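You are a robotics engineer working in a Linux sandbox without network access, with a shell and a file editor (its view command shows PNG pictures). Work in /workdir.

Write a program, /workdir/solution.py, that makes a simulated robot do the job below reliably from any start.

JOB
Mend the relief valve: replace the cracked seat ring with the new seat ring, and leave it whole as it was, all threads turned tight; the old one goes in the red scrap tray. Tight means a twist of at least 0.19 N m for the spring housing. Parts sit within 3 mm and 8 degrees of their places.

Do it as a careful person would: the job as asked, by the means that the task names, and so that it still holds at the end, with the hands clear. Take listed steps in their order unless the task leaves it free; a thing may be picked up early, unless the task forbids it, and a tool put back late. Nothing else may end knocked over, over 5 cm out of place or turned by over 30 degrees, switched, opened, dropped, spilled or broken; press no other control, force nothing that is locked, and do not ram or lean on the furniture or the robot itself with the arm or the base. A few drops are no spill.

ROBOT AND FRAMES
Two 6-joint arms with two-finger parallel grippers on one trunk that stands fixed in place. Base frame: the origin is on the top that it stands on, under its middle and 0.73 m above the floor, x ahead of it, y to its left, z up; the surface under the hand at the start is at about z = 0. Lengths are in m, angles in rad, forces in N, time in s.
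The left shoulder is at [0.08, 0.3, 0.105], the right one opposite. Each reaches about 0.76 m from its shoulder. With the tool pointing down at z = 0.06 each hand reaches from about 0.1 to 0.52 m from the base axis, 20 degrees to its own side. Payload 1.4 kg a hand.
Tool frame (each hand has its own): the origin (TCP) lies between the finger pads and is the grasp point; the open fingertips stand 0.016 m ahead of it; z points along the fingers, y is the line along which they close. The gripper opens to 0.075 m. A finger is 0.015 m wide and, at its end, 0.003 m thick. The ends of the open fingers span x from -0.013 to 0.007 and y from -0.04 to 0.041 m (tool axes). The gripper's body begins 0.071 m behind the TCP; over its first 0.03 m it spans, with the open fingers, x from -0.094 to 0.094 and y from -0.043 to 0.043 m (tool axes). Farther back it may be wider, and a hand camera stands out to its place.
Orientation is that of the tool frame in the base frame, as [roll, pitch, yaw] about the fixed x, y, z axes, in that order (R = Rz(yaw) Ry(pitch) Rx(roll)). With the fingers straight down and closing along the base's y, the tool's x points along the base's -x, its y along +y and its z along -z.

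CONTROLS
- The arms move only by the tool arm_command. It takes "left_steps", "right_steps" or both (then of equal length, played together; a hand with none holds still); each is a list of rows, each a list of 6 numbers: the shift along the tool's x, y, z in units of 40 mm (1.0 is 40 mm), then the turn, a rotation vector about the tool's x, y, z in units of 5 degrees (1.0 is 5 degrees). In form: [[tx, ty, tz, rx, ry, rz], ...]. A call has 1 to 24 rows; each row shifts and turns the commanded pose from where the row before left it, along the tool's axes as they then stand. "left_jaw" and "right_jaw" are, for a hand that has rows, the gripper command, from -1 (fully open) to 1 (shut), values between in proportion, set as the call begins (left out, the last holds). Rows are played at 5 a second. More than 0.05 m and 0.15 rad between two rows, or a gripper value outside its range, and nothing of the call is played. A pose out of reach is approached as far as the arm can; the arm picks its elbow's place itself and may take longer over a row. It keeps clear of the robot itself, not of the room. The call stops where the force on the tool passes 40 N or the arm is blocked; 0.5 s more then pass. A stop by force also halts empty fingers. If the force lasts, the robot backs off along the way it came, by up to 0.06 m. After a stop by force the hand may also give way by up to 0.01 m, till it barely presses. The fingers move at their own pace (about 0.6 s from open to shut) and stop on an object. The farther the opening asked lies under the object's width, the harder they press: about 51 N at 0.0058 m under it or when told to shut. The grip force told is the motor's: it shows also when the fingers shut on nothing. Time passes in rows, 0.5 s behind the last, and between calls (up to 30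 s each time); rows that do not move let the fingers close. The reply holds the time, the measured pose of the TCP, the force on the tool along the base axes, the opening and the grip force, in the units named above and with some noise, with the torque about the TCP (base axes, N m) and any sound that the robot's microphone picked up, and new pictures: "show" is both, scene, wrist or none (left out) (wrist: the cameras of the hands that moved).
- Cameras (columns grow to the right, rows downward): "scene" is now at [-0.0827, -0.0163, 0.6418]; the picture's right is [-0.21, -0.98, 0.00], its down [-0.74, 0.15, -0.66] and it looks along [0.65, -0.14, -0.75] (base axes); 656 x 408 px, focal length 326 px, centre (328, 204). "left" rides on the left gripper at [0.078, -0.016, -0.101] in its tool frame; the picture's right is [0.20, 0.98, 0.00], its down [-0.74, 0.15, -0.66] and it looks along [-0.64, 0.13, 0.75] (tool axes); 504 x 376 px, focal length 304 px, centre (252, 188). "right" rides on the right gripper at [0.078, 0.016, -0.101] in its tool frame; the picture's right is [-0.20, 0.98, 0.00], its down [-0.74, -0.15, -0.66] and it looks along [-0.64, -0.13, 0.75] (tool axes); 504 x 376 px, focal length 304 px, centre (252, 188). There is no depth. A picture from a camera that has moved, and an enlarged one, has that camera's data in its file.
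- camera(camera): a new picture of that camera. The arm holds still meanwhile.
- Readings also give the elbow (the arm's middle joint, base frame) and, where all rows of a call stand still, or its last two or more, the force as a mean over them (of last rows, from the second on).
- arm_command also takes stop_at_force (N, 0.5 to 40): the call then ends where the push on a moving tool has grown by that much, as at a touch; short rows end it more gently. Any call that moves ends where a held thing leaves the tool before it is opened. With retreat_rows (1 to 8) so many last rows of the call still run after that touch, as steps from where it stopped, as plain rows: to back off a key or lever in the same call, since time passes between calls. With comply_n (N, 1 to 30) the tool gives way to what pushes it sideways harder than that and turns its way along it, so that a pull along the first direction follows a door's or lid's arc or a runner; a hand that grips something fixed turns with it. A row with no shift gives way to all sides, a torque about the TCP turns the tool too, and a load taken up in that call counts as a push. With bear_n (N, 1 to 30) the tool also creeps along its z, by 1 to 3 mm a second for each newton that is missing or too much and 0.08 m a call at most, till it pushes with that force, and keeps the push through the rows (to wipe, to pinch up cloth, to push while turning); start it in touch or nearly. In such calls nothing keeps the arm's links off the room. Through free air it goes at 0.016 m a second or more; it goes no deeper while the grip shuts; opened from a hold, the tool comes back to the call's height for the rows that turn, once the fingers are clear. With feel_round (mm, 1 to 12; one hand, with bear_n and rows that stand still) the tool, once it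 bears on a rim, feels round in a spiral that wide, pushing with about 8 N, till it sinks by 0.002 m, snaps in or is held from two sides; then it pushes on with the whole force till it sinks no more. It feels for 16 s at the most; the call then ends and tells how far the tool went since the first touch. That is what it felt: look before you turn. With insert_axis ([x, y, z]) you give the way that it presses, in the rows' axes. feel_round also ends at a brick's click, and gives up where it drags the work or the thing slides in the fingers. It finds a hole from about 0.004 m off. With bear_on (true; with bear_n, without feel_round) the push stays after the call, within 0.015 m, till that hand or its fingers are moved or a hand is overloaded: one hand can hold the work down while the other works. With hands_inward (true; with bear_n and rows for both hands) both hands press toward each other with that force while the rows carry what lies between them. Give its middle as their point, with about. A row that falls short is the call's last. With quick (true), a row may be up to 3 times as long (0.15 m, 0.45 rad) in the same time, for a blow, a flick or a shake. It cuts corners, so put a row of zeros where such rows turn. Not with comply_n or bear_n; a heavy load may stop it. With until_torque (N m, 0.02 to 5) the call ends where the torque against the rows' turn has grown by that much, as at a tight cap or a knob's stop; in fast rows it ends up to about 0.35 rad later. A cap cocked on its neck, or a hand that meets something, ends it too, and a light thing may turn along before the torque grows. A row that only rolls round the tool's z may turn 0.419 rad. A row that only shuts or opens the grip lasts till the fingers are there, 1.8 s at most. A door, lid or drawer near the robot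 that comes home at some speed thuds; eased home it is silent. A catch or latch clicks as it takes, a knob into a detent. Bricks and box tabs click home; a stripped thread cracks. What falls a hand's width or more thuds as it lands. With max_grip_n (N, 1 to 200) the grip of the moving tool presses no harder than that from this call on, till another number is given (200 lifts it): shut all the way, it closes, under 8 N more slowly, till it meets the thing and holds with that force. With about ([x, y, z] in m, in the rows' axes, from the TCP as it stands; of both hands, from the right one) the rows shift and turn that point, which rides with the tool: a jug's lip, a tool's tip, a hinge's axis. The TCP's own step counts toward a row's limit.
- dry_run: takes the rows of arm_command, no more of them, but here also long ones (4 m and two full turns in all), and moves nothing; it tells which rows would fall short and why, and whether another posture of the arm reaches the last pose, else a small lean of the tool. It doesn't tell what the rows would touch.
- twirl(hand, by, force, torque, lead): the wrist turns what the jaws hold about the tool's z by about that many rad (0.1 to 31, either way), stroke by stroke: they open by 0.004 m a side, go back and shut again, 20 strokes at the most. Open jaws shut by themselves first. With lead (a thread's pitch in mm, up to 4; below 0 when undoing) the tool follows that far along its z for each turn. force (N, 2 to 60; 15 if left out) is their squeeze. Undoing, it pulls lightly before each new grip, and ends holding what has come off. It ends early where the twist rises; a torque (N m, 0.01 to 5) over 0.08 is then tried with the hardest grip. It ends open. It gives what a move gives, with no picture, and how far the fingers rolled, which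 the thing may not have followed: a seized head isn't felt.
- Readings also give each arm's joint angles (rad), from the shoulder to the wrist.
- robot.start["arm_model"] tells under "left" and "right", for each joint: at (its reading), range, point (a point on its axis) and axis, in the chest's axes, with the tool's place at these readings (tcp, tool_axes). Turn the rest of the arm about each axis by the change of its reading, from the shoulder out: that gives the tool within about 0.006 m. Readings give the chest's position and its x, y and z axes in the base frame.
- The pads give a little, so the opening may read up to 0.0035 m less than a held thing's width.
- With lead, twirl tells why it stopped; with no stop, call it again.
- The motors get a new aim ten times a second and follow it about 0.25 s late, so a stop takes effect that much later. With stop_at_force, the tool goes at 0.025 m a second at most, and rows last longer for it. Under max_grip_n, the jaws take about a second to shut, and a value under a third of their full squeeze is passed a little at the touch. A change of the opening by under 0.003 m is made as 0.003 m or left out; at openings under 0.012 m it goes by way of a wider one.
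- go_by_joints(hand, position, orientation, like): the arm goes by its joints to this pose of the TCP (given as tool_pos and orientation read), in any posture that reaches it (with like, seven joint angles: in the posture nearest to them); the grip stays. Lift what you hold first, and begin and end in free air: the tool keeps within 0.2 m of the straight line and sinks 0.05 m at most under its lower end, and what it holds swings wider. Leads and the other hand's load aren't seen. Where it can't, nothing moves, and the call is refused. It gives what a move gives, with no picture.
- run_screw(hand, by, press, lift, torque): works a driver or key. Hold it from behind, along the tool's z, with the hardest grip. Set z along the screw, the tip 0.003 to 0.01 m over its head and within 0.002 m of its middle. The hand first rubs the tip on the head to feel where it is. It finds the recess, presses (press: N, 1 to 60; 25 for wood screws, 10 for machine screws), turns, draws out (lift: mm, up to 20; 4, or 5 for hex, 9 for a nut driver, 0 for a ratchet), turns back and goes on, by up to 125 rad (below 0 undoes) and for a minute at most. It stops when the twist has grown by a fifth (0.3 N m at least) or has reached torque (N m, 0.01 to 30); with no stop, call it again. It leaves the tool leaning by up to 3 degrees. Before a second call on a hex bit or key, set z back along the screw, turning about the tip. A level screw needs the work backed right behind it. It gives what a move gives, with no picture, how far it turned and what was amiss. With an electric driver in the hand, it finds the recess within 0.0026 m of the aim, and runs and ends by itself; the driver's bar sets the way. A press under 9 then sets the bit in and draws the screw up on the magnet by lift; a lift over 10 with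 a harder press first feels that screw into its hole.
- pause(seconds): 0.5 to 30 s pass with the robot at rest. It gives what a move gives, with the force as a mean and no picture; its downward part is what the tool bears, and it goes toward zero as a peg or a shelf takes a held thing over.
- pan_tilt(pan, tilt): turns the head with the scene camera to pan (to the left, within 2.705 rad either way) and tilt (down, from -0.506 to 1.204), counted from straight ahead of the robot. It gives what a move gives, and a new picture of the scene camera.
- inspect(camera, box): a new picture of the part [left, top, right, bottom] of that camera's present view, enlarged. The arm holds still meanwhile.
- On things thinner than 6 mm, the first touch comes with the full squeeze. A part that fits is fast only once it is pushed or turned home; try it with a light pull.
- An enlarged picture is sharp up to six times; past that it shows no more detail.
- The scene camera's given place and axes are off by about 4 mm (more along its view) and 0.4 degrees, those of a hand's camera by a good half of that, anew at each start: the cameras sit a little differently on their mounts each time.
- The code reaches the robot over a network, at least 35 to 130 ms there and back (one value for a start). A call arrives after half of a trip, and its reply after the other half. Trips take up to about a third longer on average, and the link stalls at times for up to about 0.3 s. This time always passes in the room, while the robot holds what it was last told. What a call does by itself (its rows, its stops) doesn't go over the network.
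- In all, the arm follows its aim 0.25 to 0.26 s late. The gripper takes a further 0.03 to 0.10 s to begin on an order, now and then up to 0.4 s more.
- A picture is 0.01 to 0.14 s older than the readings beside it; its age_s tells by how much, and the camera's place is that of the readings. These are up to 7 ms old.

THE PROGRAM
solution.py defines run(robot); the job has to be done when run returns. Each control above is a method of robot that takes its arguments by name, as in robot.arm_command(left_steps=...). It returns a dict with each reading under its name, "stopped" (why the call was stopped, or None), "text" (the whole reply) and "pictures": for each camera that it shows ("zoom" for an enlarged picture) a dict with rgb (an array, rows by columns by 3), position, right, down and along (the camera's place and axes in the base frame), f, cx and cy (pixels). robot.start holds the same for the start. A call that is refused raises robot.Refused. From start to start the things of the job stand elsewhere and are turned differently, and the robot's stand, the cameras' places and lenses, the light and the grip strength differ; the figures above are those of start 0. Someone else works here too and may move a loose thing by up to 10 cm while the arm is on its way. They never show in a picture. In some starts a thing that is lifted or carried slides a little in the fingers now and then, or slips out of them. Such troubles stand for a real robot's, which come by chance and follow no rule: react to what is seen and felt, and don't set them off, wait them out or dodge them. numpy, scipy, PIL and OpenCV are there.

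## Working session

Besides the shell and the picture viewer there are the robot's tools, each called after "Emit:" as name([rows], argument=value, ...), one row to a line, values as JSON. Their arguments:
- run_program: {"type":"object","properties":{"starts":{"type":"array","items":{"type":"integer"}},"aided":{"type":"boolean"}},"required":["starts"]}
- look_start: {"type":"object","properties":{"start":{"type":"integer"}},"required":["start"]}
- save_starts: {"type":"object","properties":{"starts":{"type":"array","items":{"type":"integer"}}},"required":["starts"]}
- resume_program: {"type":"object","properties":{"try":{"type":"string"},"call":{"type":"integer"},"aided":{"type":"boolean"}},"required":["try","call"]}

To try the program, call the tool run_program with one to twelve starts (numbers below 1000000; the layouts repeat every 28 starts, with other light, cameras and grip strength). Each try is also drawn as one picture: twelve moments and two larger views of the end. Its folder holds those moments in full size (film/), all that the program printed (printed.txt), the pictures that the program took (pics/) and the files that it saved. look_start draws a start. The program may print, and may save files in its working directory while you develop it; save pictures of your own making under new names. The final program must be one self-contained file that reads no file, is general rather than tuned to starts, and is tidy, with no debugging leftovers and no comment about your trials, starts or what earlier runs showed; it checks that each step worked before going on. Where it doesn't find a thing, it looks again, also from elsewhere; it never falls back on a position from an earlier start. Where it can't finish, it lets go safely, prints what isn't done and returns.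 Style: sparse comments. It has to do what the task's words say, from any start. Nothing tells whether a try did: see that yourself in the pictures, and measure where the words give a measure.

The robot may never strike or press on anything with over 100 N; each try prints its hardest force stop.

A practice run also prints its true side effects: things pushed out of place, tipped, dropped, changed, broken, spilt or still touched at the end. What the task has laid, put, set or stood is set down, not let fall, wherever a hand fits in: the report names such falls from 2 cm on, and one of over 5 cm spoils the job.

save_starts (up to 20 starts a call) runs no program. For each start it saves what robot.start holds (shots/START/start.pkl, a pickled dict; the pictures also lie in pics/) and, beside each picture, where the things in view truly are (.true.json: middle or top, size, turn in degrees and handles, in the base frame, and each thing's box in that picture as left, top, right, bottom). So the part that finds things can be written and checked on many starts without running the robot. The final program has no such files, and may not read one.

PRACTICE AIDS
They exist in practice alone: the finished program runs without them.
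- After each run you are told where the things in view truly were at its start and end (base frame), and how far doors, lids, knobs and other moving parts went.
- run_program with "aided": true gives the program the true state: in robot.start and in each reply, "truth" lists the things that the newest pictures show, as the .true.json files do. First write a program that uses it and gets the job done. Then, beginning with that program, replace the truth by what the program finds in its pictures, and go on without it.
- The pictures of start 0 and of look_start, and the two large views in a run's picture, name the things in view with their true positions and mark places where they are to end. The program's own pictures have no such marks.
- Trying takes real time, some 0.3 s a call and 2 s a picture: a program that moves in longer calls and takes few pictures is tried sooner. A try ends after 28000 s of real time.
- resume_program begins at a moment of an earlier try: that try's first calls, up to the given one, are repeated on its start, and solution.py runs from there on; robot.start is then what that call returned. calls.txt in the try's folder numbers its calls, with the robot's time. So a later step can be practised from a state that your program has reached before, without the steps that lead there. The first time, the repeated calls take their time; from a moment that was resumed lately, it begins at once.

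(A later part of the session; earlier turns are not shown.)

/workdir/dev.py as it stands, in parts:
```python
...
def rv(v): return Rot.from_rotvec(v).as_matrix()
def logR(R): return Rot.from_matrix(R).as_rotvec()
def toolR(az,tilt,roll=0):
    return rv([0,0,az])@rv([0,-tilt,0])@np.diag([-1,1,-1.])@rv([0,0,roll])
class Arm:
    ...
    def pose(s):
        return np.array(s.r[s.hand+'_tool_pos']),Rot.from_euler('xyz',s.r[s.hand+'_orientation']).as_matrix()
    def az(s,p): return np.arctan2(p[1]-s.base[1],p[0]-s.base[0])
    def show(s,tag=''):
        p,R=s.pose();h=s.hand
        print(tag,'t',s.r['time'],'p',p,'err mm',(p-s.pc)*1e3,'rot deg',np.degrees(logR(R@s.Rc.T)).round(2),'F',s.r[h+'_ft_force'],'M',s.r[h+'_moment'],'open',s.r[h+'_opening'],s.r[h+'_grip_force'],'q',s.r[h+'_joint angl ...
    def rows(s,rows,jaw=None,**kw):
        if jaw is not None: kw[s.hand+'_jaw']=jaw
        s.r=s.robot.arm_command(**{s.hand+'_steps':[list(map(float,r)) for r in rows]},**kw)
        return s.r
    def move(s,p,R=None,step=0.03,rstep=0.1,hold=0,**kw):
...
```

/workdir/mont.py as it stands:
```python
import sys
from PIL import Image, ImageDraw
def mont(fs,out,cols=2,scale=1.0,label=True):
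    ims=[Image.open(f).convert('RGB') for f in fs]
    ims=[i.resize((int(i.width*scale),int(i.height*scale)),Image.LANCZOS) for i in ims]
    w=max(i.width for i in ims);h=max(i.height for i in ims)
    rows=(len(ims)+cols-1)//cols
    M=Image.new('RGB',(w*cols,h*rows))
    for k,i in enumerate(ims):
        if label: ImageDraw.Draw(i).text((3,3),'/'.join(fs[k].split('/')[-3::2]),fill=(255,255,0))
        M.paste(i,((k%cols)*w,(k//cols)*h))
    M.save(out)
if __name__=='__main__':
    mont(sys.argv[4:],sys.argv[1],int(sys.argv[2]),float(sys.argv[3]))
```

```bash
cd /workdir; cut -c1-200 runs/003_start1/printed.txt | head -80; ls runs/003_start1/pics; python3 mont.py tmp/a.png 3 1 runs/003_start1/pics/0{0[1-9],[1-9]?}_*.png 2>&1 | tail -1
```

```text
/workdir/runs/003_start1 ['.link', 'solution.py', 'printed.txt', 'pics']
zero t 1.0 p [0.3983 0.2939 0.1253] err mm [ 0.  -0.3  0. ] rot deg [-0.11 -0.   -0.11] F [0.4, 0.3, 0.7] M [-0.01, -0.02, -0.03] open 0.075 0.0 q [0.01, 0.442, 0.0, 1.285, 1.422, 1.559, 0.012] stop N
zero t 1.9 p [0.3983 0.2939 0.1253] err mm [ 0.  -0.3  0. ] rot deg [-0.11 -0.   -0.11] F [-0.6, -0.7, -0.2] M [0.01, 0.01, 0.01] open 0.075 0.0 q [0.01, 0.442, 0.0, 1.285, 1.422, 1.559, 0.012] stop N
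zero t 2.9 p [0.3983 0.2939 0.1253] err mm [ 0.  -0.3  0. ] rot deg [-0.11 -0.   -0.11] F [0.1, -0.6, -0.2] M [0.0, 0.04, -0.01] open 0.075 0.1 q [0.01, 0.442, 0.0, 1.285, 1.422, 1.559, 0.012] stop No
time: 2.9
left_tool_pos: [0.3983, 0.2939, 0.1253]
left_orientation: [-3.129, -0.007, -3.14]
left_ft_force: [0.1, -0.6, -0.2]
left_mean force: [0.01, -0.21, 0.36]
left_moment: [0.0, 0.04, -0.01]
left_opening: 0.075
left_grip_force: 0.1
left_joint angles: [0.01, 0.442, 0.0, 1.285, 1.422, 1.559, 0.012]
left_elbow: [0.1929, 0.2991, 0.344]
right_tool_pos: [0.394, -0.2944, 0.1268]
right_orientation: [3.131, -0.035, 3.14]
right_ft_force: [0.3, 0.1, 0.0]
right_mean force: [-0.11, 0.09, -0.09]
right_moment: [-0.01, 0.01, 0.03]
right_opening: 0.075
right_grip_force: 0.0
right_joint angles: [0.009, 0.452, 0.0, 1.269, 1.456, 1.56, 0.01]
right_elbow: [0.1951, -0.2991, 0.343]
left joints allow a turn about the tool's z of: [2.094, -2.094]
chest position: [0.0002, 0.0001, 0.105]
chest axes: [[1.0, 0.0, 0.0], [0.0, 1.0, 0.0], [0.0, 0.0, 1.0]]
head pan, tilt: [0.051, 0.949]
up t 4.4 p [0.3298 0.295  0.2011] err mm [-0.2  0.   1.1] rot deg [-0.46  0.74 -0.1 ] F [1.6, 0.6, -0.4] M [-0.05, 0.01, -0.11] open 0.075 0.1 q [0.014, -0.157, 0.0, 1.667, 1.243, 1.567, 0.014] stop N
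look t 6.0 p [0.2897 0.1993 0.202 ] err mm [ 5.3906 -1.0069  2.    ] rot deg [-0.48  0.02  0.36] F [3.5, 1.9, 0.1] M [-0.06, -0.05, 0.0] open 0.075 0.1 q [0.407, -0.239, 0.0, 1.733, 1.244, 1.56, 0.0] 
zero t 7.0 p [0.2897 0.1992 0.2019] err mm [ 5.3906 -1.1069  1.9   ] rot deg [-0.58  0.07  0.31] F [2.4, -0.3, 1.2] M [-0.09, 0.0, 0.04] open 0.075 0.1 q [0.407, -0.239, 0.0, 1.733, 1.244, 1.56, -0.00
zero t 7.9 p [0.2897 0.1992 0.2019] err mm [ 5.3906 -1.1069  1.9   ] rot deg [-0.58  0.07  0.31] F [1.9, 1.2, 2.3] M [-0.08, -0.05, 0.01] open 0.075 0.1 q [0.407, -0.239, 0.0, 1.733, 1.244, 1.56, -0.0
zero t 8.9 p [0.2896 0.1992 0.2019] err mm [ 5.2906 -1.1069  1.9   ] rot deg [-0.58  0.07  0.31] F [2.8, 0.4, 1.7] M [-0.05, -0.01, 0.03] open 0.075 0.0 q [0.407, -0.241, 0.0, 1.733, 1.244, 1.56, -0.0
look t 9.8 p [0.285 0.202 0.171] err mm [0.6906 1.6931 1.    ] rot deg [-0.74 -0.62  0.35] F [-4.8, 0.4, -3.7] M [-0.06, -0.11, 0.05] open 0.075 0.1 q [0.407, -0.117, 0.0, 1.735, 1.307, 1.562, -0.005]
look t 11.0 p [0.2826 0.2021 0.1379] err mm [-1.7094  1.7931 -2.1   ] rot deg [-0.44 -0.49  0.04] F [-3.2, 1.9, -1.6] M [-0.08, -0.03, -0.02] open 0.075 0.1 q [0.412, 0.047, 0.0, 1.726, 1.358, 1.567, 
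look t 12.0 p [0.3265 0.1826 0.1305] err mm [-3.5  2.6  0.5] rot deg [-0.46 -0.24  0.04] F [-5.9, 2.2, -2.9] M [-0.02, -0.07, -0.03] open 0.075 0.0 q [0.414, 0.236, 0.0, 1.539, 1.36, 1.566, -0.005] st
x+1 t 12.7 p [0.3287 0.1813 0.1303] err mm [-2.3  1.3  0.3] rot deg [-0.5  -0.34  0.03] F [-3.0, 2.3, -3.1] M [-0.02, -0.03, -0.02] open 0.075 0.0 q [0.414, 0.243, 0.0, 1.531, 1.36, 1.566, -0.003] sto
x+1 t 13.5 p [0.3306 0.1806 0.1304] err mm [-1.4  0.6  0.4] rot deg [-0.53 -0.39  0.03] F [-4.0, 2.1, -1.7] M [-0.07, -0.04, 0.01] open 0.075 0.1 q [0.414, 0.25, 0.0, 1.52, 1.361, 1.566, -0.003] stop 
x+1 t 14.2 p [0.3321 0.18   0.1303] err mm [-0.9  0.   0.3] rot deg [-0.53 -0.39  0.03] F [-4.6, 2.0, -2.1] M [-0.09, -0.06, -0.01] open 0.075 0.0 q [0.414, 0.255, 0.0, 1.513, 1.363, 1.566, -0.003] st
x+1 t 15.0 p [0.3332 0.1792 0.1305] err mm [-0.8 -0.8  0.5] rot deg [-0.55 -0.45 -0.02] F [-3.4, 2.7, -2.5] M [-0.05, -0.04, -0.03] open 0.075 0.1 q [0.414, 0.262, 0.0, 1.506, 1.365, 1.566, -0.003] st
x+1 t 15.7 p [0.3341 0.179  0.1306] err mm [-0.9 -1.   0.6] rot deg [-0.55 -0.45  0.03] F [-3.4, 2.4, -1.6] M [-0.07, -0.06, 0.0] open 0.075 0.1 q [0.414, 0.265, 0.0, 1.501, 1.365, 1.566, -0.003] stop
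x+1 t 16.5 p [0.3342 0.179  0.1306] err mm [-1.8 -1.   0.6] rot deg [-0.6  -0.55  0.03] F [-4.2, 1.4, -2.5] M [-0.05, -0.11, 0.01] open 0.075 0.0 q [0.414, 0.265, 0.0, 1.499, 1.365, 1.566, -0.003] sto
x+1 t 17.2 p [0.3346 0.1794 0.1301] err mm [-2.4 -0.6  0.1] rot deg [-0.44 -0.49  0.04] F [-3.5, 2.1, -2.0] M [-0.04, -0.08, 0.03] open 0.075 0.1 q [0.412, 0.267, 0.0, 1.499, 1.365, 1.566, -0.005] sto
x+1 t 18.0 p [0.337  0.179  0.1302] err mm [-1.  -1.   0.2] rot deg [-0.4  -0.39  0.15] F [-5.3, 1.6, -1.4] M [-0.04, -0.06, 0.0] open 0.075 0.0 q [0.41, 0.276, 0.0, 1.489, 1.368, 1.567, -0.005] stop 
x-1 t 18.8 p [0.3374 0.1791 0.1302] err mm [ 0.4 -0.9  0.2] rot deg [-0.44 -0.49  0.26] F [-1.4, 0.3, -0.4] M [-0.07, -0.03, 0.03] open 0.075 0.1 q [0.41, 0.276, 0.0, 1.489, 1.367, 1.567, -0.005] stop
x-1 t 19.5 p [0.3369 0.1787 0.1303] err mm [ 0.9 -1.3  0.3] rot deg [-0.44 -0.49  0.15] F [-2.2, 0.2, -1.4] M [-0.06, -0.05, 0.01] open 0.075 0.1 q [0.412, 0.276, 0.0, 1.489, 1.368, 1.567, -0.005] sto
x-1 t 20.2 p [0.337  0.1787 0.1303] err mm [ 2.  -1.3  0.3] rot deg [-0.44 -0.49  0.15] F [-2.1, 0.4, -1.4] M [-0.04, 0.0, 0.02] open 0.075 0.1 q [0.412, 0.276, 0.0, 1.489, 1.368, 1.567, -0.005] stop 
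x-1 t 21.0 p [0.337  0.1786 0.1303] err mm [ 3.  -1.4  0.3] rot deg [-0.44 -0.49  0.15] F [0.0, -0.6, 0.5] M [-0.01, -0.01, -0.02] open 0.075 0.1 q [0.412, 0.276, 0.0, 1.489, 1.368, 1.567, -0.005] sto
x-1 t 21.8 p [0.3365 0.1782 0.1303] err mm [ 3.5 -1.8  0.3] rot deg [-0.44 -0.49  0.09] F [1.5, -0.8, 1.0] M [-0.05, -0.03, 0.02] open 0.075 0.1 q [0.412, 0.276, 0.0, 1.489, 1.368, 1.567, -0.005] stop
x-1 t 22.5 p [0.3357 0.1788 0.1298] err mm [ 3.7 -1.2 -0.2] rot deg [-0.35 -0.28  0.04] F [2.4, -1.4, 2.4] M [-0.03, -0.01, 0.01] open 0.075 0.1 q [0.412, 0.274, 0.0, 1.492, 1.368, 1.567, -0.005] stop
x-1 t 23.2 p [0.3346 0.1792 0.1284] err mm [ 3.6 -0.8 -1.6] rot deg [-0.23 -0.02  0.09] F [3.2, -1.9, 0.9] M [-0.04, 0.0, -0.04] open 0.075 0.1 q [0.414, 0.274, 0.0, 1.497, 1.367, 1.567, -0.003] stop 
x-1 t 24.0 p [0.3337 0.1794 0.1281] err mm [ 3.7 -0.6 -1.9] rot deg [-0.14  0.19 -0.02] F [3.8, -1.7, 1.6] M [-0.06, -0.02, -0.02] open 0.075 0.0 q [0.414, 0.274, 0.0, 1.501, 1.368, 1.567, -0.003] sto
y+1 t 24.8 p [0.3327 0.1799 0.1282] err mm [ 2.7 -1.1 -1.8] rot deg [-0.14  0.19 -0.02] F [3.4, -0.7, 1.5] M [-0.05, -0.01, -0.01] open 0.075 0.0 q [0.414, 0.271, 0.0, 1.506, 1.367, 1.567, -0.003] sto
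y+1 t 25.5 p [0.3326 0.1804 0.1283] err mm [ 2.6 -1.6 -1.7] rot deg [-0.14  0.19  0.04] F [3.8, -1.3, 1.2] M [-0.06, -0.03, 0.01] open 0.075 0.1 q [0.412, 0.269, 0.0, 1.506, 1.368, 1.567, -0.005] stop
y+1 t 26.3 p [0.3333 0.1812 0.1281] err mm [ 3.3 -1.8 -1.9] rot deg [-0.14  0.19  0.27] F [4.6, -2.3, 1.7] M [-0.04, 0.01, 0.02] open 0.075 0.0 q [0.408, 0.269, 0.0, 1.506, 1.367, 1.567, -0.005] stop 
y+1 t 27.0 p [0.3325 0.1815 0.1279] err mm [ 2.5 -2.5 -2.1] rot deg [-0.1   0.29  0.27] F [2.9, -1.9, 1.6] M [-0.06, -0.01, 0.04] open 0.075 0.1 q [0.408, 0.267, 0.0, 1.508, 1.368, 1.567, -0.005] stop
y+1 t 27.8 p [0.3321 0.1819 0.1273] err mm [ 2.1 -3.1 -2.7] rot deg [-0.07  0.35  0.15] F [4.0, -2.8, 1.3] M [-0.03, -0.02, 0.06] open 0.075 0.0 q [0.408, 0.267, 0.0, 1.513, 1.367, 1.567, -0.007] stop
y+1 t 28.5 p [0.3311 0.1825 0.1278] err mm [ 1.1 -3.5 -2.2] rot deg [-0.07  0.35  0.15] F [3.8, -1.7, 0.7] M [-0.04, -0.02, 0.07] open 0.075 0.2 q [0.408, 0.264, 0.0, 1.515, 1.368, 1.567, -0.007] stop
y-1 t 29.3 p [0.3304 0.1824 0.1274] err mm [ 0.4 -2.6 -2.6] rot deg [0.02 0.55 0.15] F [2.1, -1.4, 0.4] M [-0.01, 0.01, 0.0] open 0.075 0.1 q [0.408, 0.264, 0.0, 1.518, 1.367, 1.567, -0.005] stop None
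y-1 t 30.0 p [0.3303 0.1823 0.1276] err mm [ 0.3 -1.7 -2.4] rot deg [0.02 0.55 0.15] F [3.1, -1.9, 1.1] M [-0.04, 0.01, 0.06] open 0.075 0.0 q [0.408, 0.264, 0.0, 1.518, 1.368, 1.567, -0.005] stop Non
y-1 t 30.8 p [0.3296 0.1812 0.1275] err mm [-0.4 -1.8 -2.5] rot deg [ 0.02  0.55 -0.02] F [2.6, -0.7, 0.4] M [-0.02, 0.02, -0.04] open 0.075 0.0 q [0.414, 0.262, 0.0, 1.518, 1.368, 1.567, -0.005] stop
y-1 t 31.5 p [0.3296 0.1812 0.1275] err mm [-0.4 -0.8 -2.5] rot deg [ 0.02  0.55 -0.02] F [1.9, -0.4, -0.5] M [-0.01, 0.03, -0.03] open 0.075 0.1 q [0.414, 0.264, 0.0, 1.518, 1.368, 1.567, -0.005] sto
y-1 t 32.3 p [0.3295 0.181  0.1275] err mm [-0.5  0.  -2.5] rot deg [ 0.02  0.55 -0.02] F [-0.6, 1.0, -1.1] M [-0.04, 0.0, -0.04] open 0.075 0.1 q [0.414, 0.264, 0.0, 1.518, 1.368, 1.567, -0.005] stop
y-1 t 33.0 p [0.3295 0.1809 0.1275] err mm [-0.5  0.9 -2.5] rot deg [ 0.02  0.55 -0.02] F [-0.5, 1.7, -1.7] M [-0.02, 0.01, -0.04] open 0.075 0.0 q [0.414, 0.264, 0.0, 1.518, 1.368, 1.567, -0.005] sto
y-1 t 33.8 p [0.3291 0.1801 0.1274] err mm [-0.9  1.1 -2.6] rot deg [ 0.02  0.55 -0.13] F [-1.8, 1.6, -2.6] M [-0.05, -0.02, -0.08] open 0.075 0.1 q [0.417, 0.264, 0.0, 1.518, 1.368, 1.567, -0.003] st
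y-1 t 34.5 p [0.3293 0.1798 0.1274] err mm [-0.7  1.8 -2.6] rot deg [-0.02  0.45 -0.13] F [-0.7, 0.8, -2.0] M [-0.03, 0.01, -0.06] open 0.075 0.1 q [0.417, 0.264, 0.0, 1.518, 1.367, 1.567, -0.003] sto
z+1 t 35.3 p [0.3294 0.1792 0.1286] err mm [-0.6  1.2 -2.4] rot deg [-0.07  0.35 -0.14] F [-2.6, 2.2, -2.3] M [-0.05, -0.05, -0.01] open 0.075 0.0 q [0.419, 0.264, 0.0, 1.513, 1.37, 1.567, -0.002] sto
z+1 t 36.0 p [0.3297 0.1791 0.1291] err mm [-0.3  1.1 -2.9] rot deg [-0.07  0.35 -0.14] F [-1.2, 1.5, -2.5] M [-0.01, -0.03, -0.02] open 0.075 0.1 q [0.419, 0.264, 0.0, 1.511, 1.372, 1.567, -0.002] st
z+1 t 36.8 p [0.3296 0.1788 0.1299] err mm [-0.4  0.8 -3.1] rot deg [-0.07  0.35 -0.14] F [-2.2, 2.0, -3.0] M [-0.05, -0.01, -0.01] open 0.075 0.0 q [0.421, 0.264, 0.0, 1.51, 1.374, 1.567, -0.002] sto
z+1 t 37.6 p [0.3311 0.1781 0.1321] err mm [ 1.1  0.1 -1.9] rot deg [-0.28 -0.13 -0.14] F [2.4, -1.3, 0.7] M [-0.06, 0.01, -0.09] open 0.075 0.0 q [0.421, 0.262, 0.0, 1.499, 1.377, 1.567, 0.0] stop No
z+1 t 38.3 p [0.3307 0.1783 0.1322] err mm [ 0.7  0.3 -2.8] rot deg [-0.19  0.08 -0.14] F [-1.1, 1.0, -2.1] M [-0.02, -0.05, -0.04] open 0.075 0.1 q [0.421, 0.264, 0.0, 1.497, 1.381, 1.567, -0.002] st
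z+1 t 39.1 p [0.3303 0.1787 0.1327] err mm [ 0.3  0.7 -3.3] rot deg [-0.14  0.19 -0.14] F [-2.2, 1.2, -2.4] M [-0.04, -0.02, -0.03] open 0.075 0.0 q [0.421, 0.264, 0.0, 1.496, 1.384, 1.567, -0.002] st
z+1 t 39.8 p [0.3306 0.1786 0.1335] err mm [ 0.6  0.6 -3.5] rot deg [-0.19  0.08 -0.14] F [-2.1, 1.0, -2.2] M [-0.02, -0.04, -0.01] open 0.075 0.1 q [0.421, 0.264, 0.0, 1.492, 1.386, 1.567, -0.002] st
z+1 t 40.6 p [0.3307 0.1783 0.1349] err mm [ 0.7  0.3 -3.1] rot deg [-0.23 -0.02 -0.14] F [-1.9, 0.1, -2.5] M [-0.01, -0.01, -0.03] open 0.075 0.1 q [0.421, 0.264, 0.0, 1.487, 1.389, 1.567, -0.002] st
z-1 t 41.3 p [0.3308 0.1781 0.1349] err mm [ 0.8  0.1 -2.1] rot deg [-0.26 -0.07 -0.14] F [-0.4, 1.4, -1.8] M [-0.05, -0.01, -0.09] open 0.075 0.1 q [0.421, 0.264, 0.0, 1.487, 1.389, 1.567, -0.002] st
z-1 t 42.1 p [0.3309 0.178  0.1348] err mm [ 0.9  0.  -1.2] rot deg [-0.26 -0.07 -0.14] F [0.2, 0.5, -0.2] M [-0.04, -0.06, -0.02] open 0.075 0.1 q [0.421, 0.264, 0.0, 1.487, 1.389, 1.567, -0.002] sto
z-1 t 42.8 p [0.3312 0.1778 0.1347] err mm [ 1.2 -0.2 -0.3] rot deg [-0.3  -0.18 -0.14] F [1.3, -0.2, 0.7] M [-0.01, 0.04, -0.07] open 0.075 0.0 q [0.421, 0.264, 0.0, 1.487, 1.388, 1.567, -0.002] stop
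z-1 t 43.6 p [0.3311 0.1779 0.1347] err mm [ 1.1 -0.1  0.7] rot deg [-0.26 -0.07 -0.14] F [1.0, 0.1, -0.1] M [-0.02, 0.0, -0.03] open 0.075 0.0 q [0.421, 0.264, 0.0, 1.487, 1.388, 1.567, 0.0] stop Non
z-1 t 44.3 p [0.3312 0.1778 0.1346] err mm [ 1.2 -0.2  1.6] rot deg [-0.3  -0.18 -0.14] F [1.0, 0.5, 1.5] M [-0.02, 0.03, -0.03] open 0.075 0.1 q [0.421, 0.264, 0.0, 1.487, 1.386, 1.567, 0.0] stop Non
z-1 t 45.1 p [0.3308 0.1781 0.1343] err mm [0.8 0.1 2.3] rot deg [-0.23 -0.02 -0.25] F [1.2, -0.2, 1.8] M [-0.04, 0.04, -0.03] open 0.075 0.0 q [0.421, 0.264, 0.0, 1.491, 1.386, 1.567, 0.0] stop None
z-1 t 45.8 p [0.3298 0.1785 0.1331] err mm [-0.2  0.5  2.1] rot deg [-0.14  0.19 -0.25] F [2.0, -0.2, 1.6] M [-0.03, 0.07, -0.06] open 0.075 0.0 q [0.421, 0.264, 0.0, 1.496, 1.386, 1.567, 0.0] stop No
000_left.json
000_left.png
000_right.json
000_right.png
000_scene.json
000_scene.png
005_left.json
005_left.png
005_scene.json
005_scene.png
009_left.json
009_left.png
009_scene.json
009_scene.png
010_left.json
010_left.png
010_scene.json
010_scene.png
011_left.json
011_left.png
011_scene.json
011_scene.png
064_left.json
064_left.png
064_scene.json
064_scene.png
```

```bash
cd /workdir; python3 mont.py tmp/a.png 2 1 runs/003_start1/pics/0{05,09,10,11}_{left,scene}.png; cat runs/003_start1/calls.txt | head -20
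```

```text
1 1.0 s arm_command
2 1.9 s arm_command
3 2.9 s arm_command
4 4.4 s arm_command
5 6.0 s arm_command
6 7.0 s arm_command
7 7.9 s arm_command
8 8.9 s arm_command
9 9.8 s arm_command
10 11.0 s arm_command
11 12.0 s arm_command
12 12.7 s arm_command
13 13.5 s arm_command
14 14.2 s arm_command
15 15.0 s arm_command
16 15.7 s arm_command
17 16.5 s arm_command
18 17.2 s arm_command
19 18.0 s arm_command
20 18.8 s arm_command
```

View /workdir/tmp/a.png

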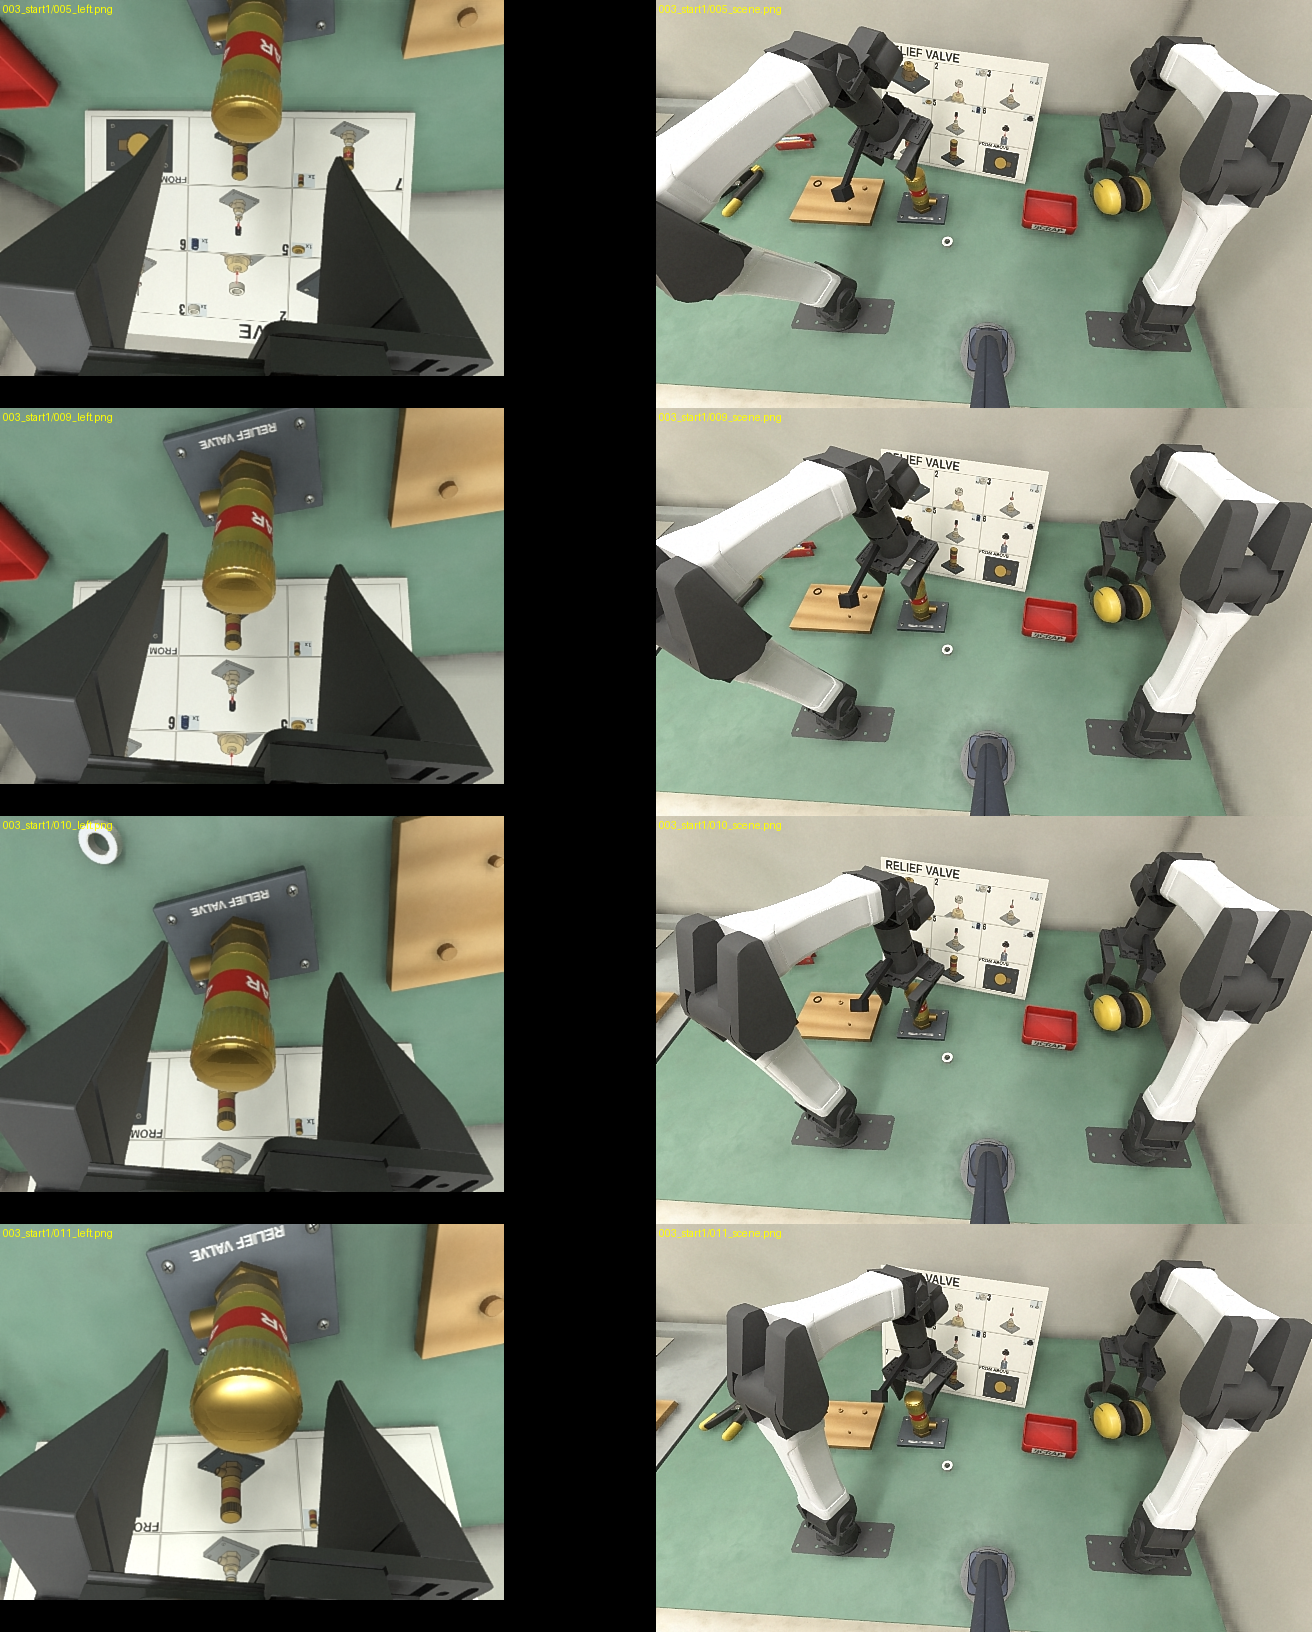

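```bash
cd /workdir; cat >> dev.py <<'EOF'
    def go(s,p,R=None,n=3,tol=0.0007,**kw):
        p=np.array(p,float);R=s.Rc if R is None else R
        s.move(p,R,**kw)
        for i in range(n):
            q,Q=s.pose()
            if np.linalg.norm(p-q)<tol: break
            s.move(s.pc+0.8*(p-q),rv(0.5*logR(R@Q.T))@s.Rc)
    def sync(s): s.pc,s.Rc=s.pose()
    def truth(s):
        for t in s.r.get('truth',[]):
            if any(w in t['name'] for w in ('housing','ring','plate','poppet','spring','stem','seat','disc')) and 'clamp' not in t['name']: print('   T',t)
EOF
cat > solution.py <<'EOF'
import sys,os
sys.path.insert(0,'/workdir')
from dev import *
def run(robot):
    a=Arm(robot,'left')
    V=np.array([0.33,0.18]);az=a.az(V);u=np.array([np.cos(az),np.sin(az)])
    a.move([0.33,0.295,0.2],toolR(0,0.4));a.show('up')
    a.move(np.r_[V-u*0.05,0.17],toolR(az,0.2));a.show('look')
    a.move(np.r_[V,0.155],toolR(az,0.0));a.show('look')
    a.go(np.r_[V,0.125],toolR(az,0.0));a.show('look')
    robot.camera(camera='left')
    a.rows([np.zeros(6)]*2,jaw=1,max_grip_n=15,show='wrist');a.show('grip')
    for i in range(3):
        a.r=robot.twirl(hand='left',by=-6.3,force=40,lead=-1.5);a.show('twirl');print(a.r['text'])
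        a.r=robot.camera(camera='left');a.r=robot.camera(camera='scene');a.truth()
EOF
```

```text
(no output)
```

Emit:
run_program(starts=[1], aided=true)

```text
start 1: the program ran to its end; ended at 192 s after 18 calls; force stops 0; side effects: none; picture: runs/004_start1/film.png
truly, at the start (base frame, m): new seat ring middle [0.235, 0.106, 0.006], turned 126.0 degrees; spring housing middle [0.33, 0.18, 0.097], turned -90.0 degrees; scrap top [0.329, -0.14, 0.004], turned -97.0 degrees; ear defenders middle [0.42, -0.31, 0.041], turned -78.0 degrees; small parts board middle [0.34, 0.4, 0.015], turned -90.0 degrees; red scrap tray middle [0.329, -0.14, 0.018], turned -97.0 degrees; relief valve leaflet middle [0.56, 0.105, 0.133], turned -101.0 degrees; hex key set middle [0.54, 0.6, 0.014], turned -80.0 degrees; spring clamp middle [0.369, 0.7, 0.012], turned -20.0 degrees
truly, at the end (base frame, m): new seat ring middle [0.235, 0.106, 0.006], turned 126.0 degrees; spring housing middle [0.33, 0.18, 0.097], turned -1.0 degrees; scrap top [0.329, -0.14, 0.004], turned -97.0 degrees; ear defenders middle [0.42, -0.31, 0.041], turned -78.0 degrees; red scrap tray middle [0.329, -0.14, 0.018], turned -97.0 degrees; small parts board middle [0.34, 0.4, 0.015], turned -90.0 degrees; relief valve leaflet middle [0.56, 0.105, 0.133], turned -101.0 degrees
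 2.054] stop the arm has no room for the strokes
time: 128.1
left_tool_pos: [0.3315, 0.1885, 0.0976]
left_orientation: [3.14, 0.01, -1.349]
left_ft_force: [3.9, -1.6, 1.7]
left_moment: [0.24, 0.12, -0.01]
left_opening: 0.0409
left_grip_force: 30.1
left_joint angles: [0.262, 0.007, 0.0, 1.925, 1.215, 1.58, 2.054]
left_elbow: [0.0811, 0.2941, 0.3689]
right_tool_pos: [0.394, -0.2947, 0.1268]
right_orientation: [3.131, -0.035, 3.14]
right_ft_force: [-0.5, 0.1, -1.1]
right_moment: [-0.01, 0.03, 0.0]
right_opening: 0.075
right_grip_force: 0.0
right_joint angles: [0.009, 0.452, 0.0, 1.269, 1.456, 1.56, 0.01]
right_elbow: [0.1951, -0.2991, 0.343]
chest position: [0.0002, 0.0001, 0.105]
chest axes: [[1.0, 0.0, 0.0], [0.0, 1.0, 0.0], [0.0, 0.0, 1.0]]
head pan, tilt: [0.051, 0.949]
fingers rolled: -0.052
strokes: 3
stopped: the arm has no room for the strokes
   T {'name': 'new seat ring', 'centre': [0.235, 0.106, 0.006], 'size': [0.025, 0.025, 0.012], 'yaw': 126.0, 'tilt': 0, 'foot_top_z': [0.0, 0.012]}
   T {'name': 'spring housing', 'centre': [0.33, 0.18, 0.097], 'size': [0.045, 0.045, 0.093], 'yaw': -1.0, 'tilt': 0, 'foot_top_z': [0.05, 0.144]}
twirl t 191.7 p [0.331  0.1916 0.0805] err mm [  1.32  12.64 -44.26] rot deg [  0.02  -0.12 127.56] F [-0.8, -1.2, 1.9] M [0.06, 0.02, 0.01] open 0.075 0.0 q [0.25, 0.01, 0.0, 1.993, 1.143, 1.576, 2.053] stop None
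time: 191.7
left_tool_pos: [0.331, 0.1916, 0.0805]
left_orientation: [3.14, 0.007, -1.338]
left_ft_force: [-0.8, -1.2, 1.9]
left_mean force: [0.2, -1.22, 1.57]
left_moment: [0.06, 0.02, 0.01]
left_opening: 0.075
left_grip_force: 0.0
left_joint angles: [0.25, 0.01, 0.0, 1.993, 1.143, 1.576, 2.053]
left_elbow: [0.0819, 0.294, 0.3688]
right_tool_pos: [0.394, -0.2947, 0.1268]
right_orientation: [3.131, -0.035, 3.14]
right_ft_force: [-0.5, 0.7, 0.7]
right_mean force: [-0.08, 0.07, -0.29]
right_moment: [0.0, 0.0, 0.0]
right_opening: 0.075
right_grip_force: 0.0
right_joint angles: [0.009, 0.452, 0.0, 1.269, 1.456, 1.56, 0.01]
right_elbow: [0.1951, -0.2991, 0.343]
chest position: [0.0002, 0.0001, 0.105]
chest axes: [[1.0, 0.0, 0.0], [0.0, 1.0, 0.0], [0.0, 0.0, 1.0]]
head pan, tilt: [0.051, 0.949]
fingers rolled: -0.052
strokes: 3
   T {'name': 'new seat ring', 'centre': [0.235, 0.106, 0.006], 'size': [0.025, 0.025, 0.012], 'yaw': 126.0, 'tilt': 0, 'foot_top_z': [0.0, 0.012]}
   T {'name': 'spring housing', 'centre': [0.33, 0.18, 0.097], 'size': [0.045, 0.045, 0.093], 'yaw': -1.0, 'tilt': 0, 'foot_top_z': [0.051, 0.144]}
```

```bash
cd /workdir; grep -v '^right\|^chest\|^head' runs/004_start1/printed.txt | cut -c1-260 | head -80; cat runs/004_start1/calls.txt; python3 mont.py tmp/a.png 3 0.9 $(ls runs/004_start1/pics/*.png | tail -n +4)
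```

```text
up t 1.6 p [0.3298 0.2956 0.1987] err mm [-0.2  0.6 -1.3] rot deg [-0.56  0.8  -0.14] F [2.3, 0.1, 1.9] M [-0.06, 0.04, -0.03] open 0.075 0.1 q [0.01, -0.159, 0.0, 1.681, 1.234, 1.566, 0.012] stop None
look t 3.1 p [0.2887 0.2016 0.1734] err mm [4.3906 1.2931 3.4   ] rot deg [-0.71 -1.13  0.85] F [-0.1, 1.4, 0.9] M [-0.05, -0.06, -0.01] open 0.075 0.2 q [0.405, -0.108, 0.0, 1.721, 1.306, 1.567, 0.002] stop None
look t 4.3 p [0.3319 0.1797 0.1551] err mm [ 1.9 -0.3  0.1] rot deg [-0.41 -0.7   0.26] F [-4.6, 1.7, -3.2] M [-0.05, -0.07, 0.03] open 0.075 0.1 q [0.415, 0.262, 0.0, 1.405, 1.459, 1.569, 0.002] stop None
look t 7.3 p [0.3289 0.1803 0.1239] err mm [-0.78  1.34 -0.86] rot deg [0.08 0.75 0.35] F [3.1, -0.2, -0.2] M [-0.01, 0.02, -0.01] open 0.075 0.1 q [0.419, 0.26, 0.0, 1.536, 1.353, 1.569, 0.002] stop None
grip t 10.5 p [0.3292 0.1789 0.1235] err mm [-0.48 -0.06 -1.26] rot deg [-0.2   0.68  0.12] F [1.6, 0.3, -0.2] M [-0.06, 0.12, 0.03] open 0.0449 14.2 q [0.421, 0.26, 0.0, 1.538, 1.347, 1.566, 0.0] stop None
twirl t 75.9 p [0.3317 0.1853 0.11  ] err mm [  2.02   6.34 -14.76] rot deg [  1.44  -0.07 126.36] F [0.6, -0.6, 0.1] M [-0.02, 0.05, -0.01] open 0.0748 0.1 q [0.272, 0.023, 0.0, 1.859, 1.285, 1.58, 2.053] stop None
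time: 75.9
left_tool_pos: [0.3317, 0.1853, 0.11]
left_orientation: [3.124, 0.019, -1.359]
left_ft_force: [0.6, -0.6, 0.1]
left_mean force: [-0.06, -0.16, 0.06]
left_moment: [-0.02, 0.05, -0.01]
left_opening: 0.0748
left_grip_force: 0.1
left_joint angles: [0.272, 0.023, 0.0, 1.859, 1.285, 1.58, 2.053]
left_elbow: [0.085, 0.2931, 0.369]
fingers rolled: -1.798
strokes: 5
   T {'name': 'new seat ring', 'centre': [0.235, 0.106, 0.006], 'size': [0.025, 0.025, 0.012], 'yaw': 126.0, 'tilt': 0, 'foot_top_z': [0.0, 0.012]}
   T {'name': 'spring housing', 'centre': [0.33, 0.18, 0.097], 'size': [0.045, 0.045, 0.093], 'yaw': 1.0, 'tilt': 0, 'foot_top_z': [0.051, 0.144]}
twirl t 128.1 p [0.3315 0.1885 0.0976] err mm [  1.82   9.54 -27.16] rot deg [  0.16  -0.28 126.93] F [3.9, -1.6, 1.7] M [0.24, 0.12, -0.01] open 0.0409 30.1 q [0.262, 0.007, 0.0, 1.925, 1.215, 1.58, 2.054] stop the arm has no room for the strokes
time: 128.1
left_tool_pos: [0.3315, 0.1885, 0.0976]
left_orientation: [3.14, 0.01, -1.349]
left_ft_force: [3.9, -1.6, 1.7]
left_moment: [0.24, 0.12, -0.01]
left_opening: 0.0409
left_grip_force: 30.1
left_joint angles: [0.262, 0.007, 0.0, 1.925, 1.215, 1.58, 2.054]
left_elbow: [0.0811, 0.2941, 0.3689]
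fingers rolled: -0.052
strokes: 3
stopped: the arm has no room for the strokes
   T {'name': 'new seat ring', 'centre': [0.235, 0.106, 0.006], 'size': [0.025, 0.025, 0.012], 'yaw': 126.0, 'tilt': 0, 'foot_top_z': [0.0, 0.012]}
   T {'name': 'spring housing', 'centre': [0.33, 0.18, 0.097], 'size': [0.045, 0.045, 0.093], 'yaw': -1.0, 'tilt': 0, 'foot_top_z': [0.05, 0.144]}
twirl t 191.7 p [0.331  0.1916 0.0805] err mm [  1.32  12.64 -44.26] rot deg [  0.02  -0.12 127.56] F [-0.8, -1.2, 1.9] M [0.06, 0.02, 0.01] open 0.075 0.0 q [0.25, 0.01, 0.0, 1.993, 1.143, 1.576, 2.053] stop None
time: 191.7
left_tool_pos: [0.331, 0.1916, 0.0805]
left_orientation: [3.14, 0.007, -1.338]
left_ft_force: [-0.8, -1.2, 1.9]
left_mean force: [0.2, -1.22, 1.57]
left_moment: [0.06, 0.02, 0.01]
left_opening: 0.075
left_grip_force: 0.0
left_joint angles: [0.25, 0.01, 0.0, 1.993, 1.143, 1.576, 2.053]
left_elbow: [0.0819, 0.294, 0.3688]
fingers rolled: -0.052
strokes: 3
   T {'name': 'new seat ring', 'centre': [0.235, 0.106, 0.006], 'size': [0.025, 0.025, 0.012], 'yaw': 126.0, 'tilt': 0, 'foot_top_z': [0.0, 0.012]}
   T {'name': 'spring housing', 'centre': [0.33, 0.18, 0.097], 'size': [0.045, 0.045, 0.093], 'yaw': -1.0, 'tilt': 0, 'foot_top_z': [0.051, 0.144]}
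1 1.6 s arm_command
2 3.1 s arm_command
3 4.3 s arm_command
4 5.0 s arm_command
5 5.8 s arm_command
6 6.5 s arm_command
7 7.3 s arm_command
8 7.4 s camera
9 10.5 s arm_command
10 75.9 s twirl
11 76.0 s camera
12 76.0 s camera
13 128.1 s twirl
14 128.2 s camera
15 128.2 s camera
16 191.7 s twirl
17 191.8 s camera
18 191.8 s camera
```

View /workdir/tmp/a.png

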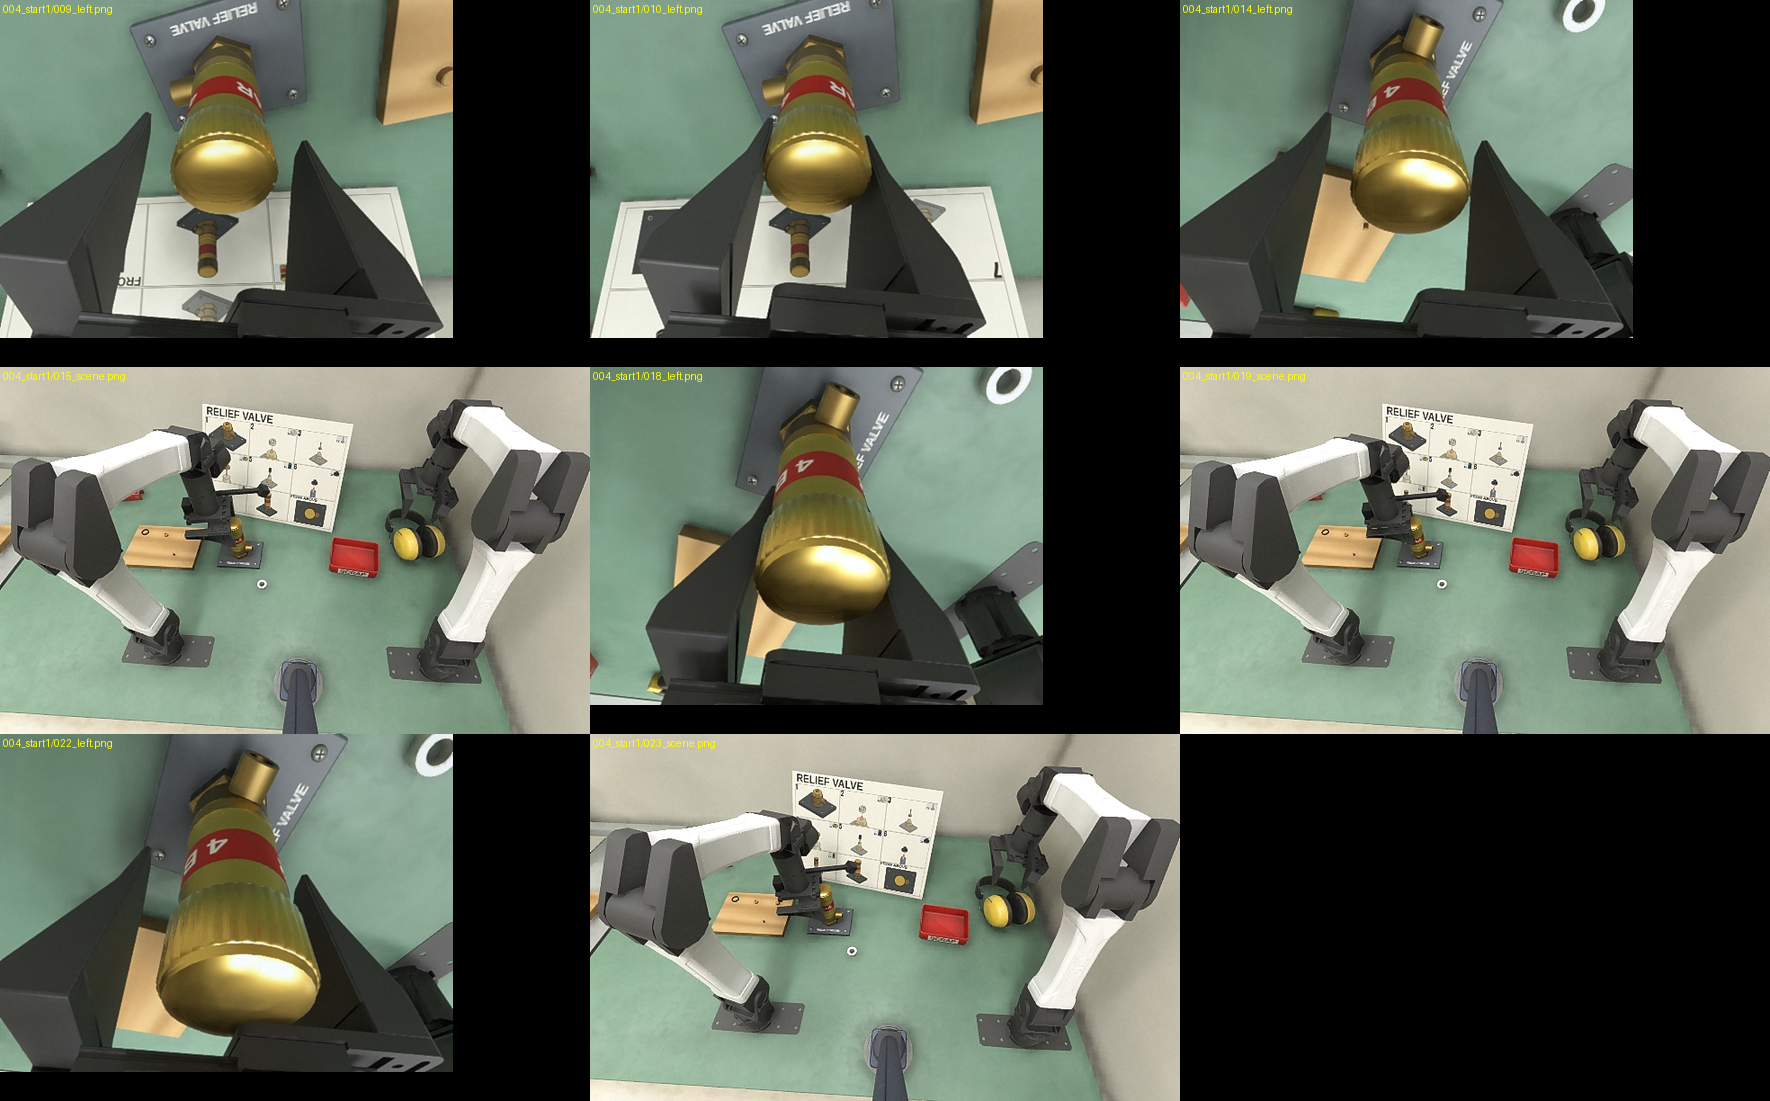

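```bash
cd /workdir; cat > solution.py <<'EOF'
import sys,os
sys.path.insert(0,'/workdir')
from dev import *
def run(robot):
    a=Arm(robot,'left')
    V=np.array([0.33,0.18]);az=a.az(V);u=np.array([np.cos(az),np.sin(az)])
    a.move([0.33,0.295,0.2],toolR(0,0.4));a.show('up')
    a.move(np.r_[V-u*0.05,0.17],toolR(az,0.2));a.show('look')
    a.move(np.r_[V,0.155],toolR(az,0.0));a.show('look')
    a.go(np.r_[V,0.128],toolR(az,0.0));a.show('look')
    for k in range(7):
        if k: a.move(a.pc,toolR(az,0,0),rstep=0.14)
        a.move(np.r_[V,0.128+0.001*k],toolR(az,0,1.5),rstep=0.14);a.show('back')
        a.rows([np.zeros(6)]*1,jaw=1,max_grip_n=25);a.show('grip')
        for r in (1.2,0.75,0,-0.75,-1.5):
            a.move(a.pc,toolR(az,0,r),rstep=0.14);a.show('  turn %.2f'%r)
        a.rows([np.zeros(6)]*1,jaw=-1,show='wrist');a.show('open');a.truth()
EOF
```

```text
(no output)
```

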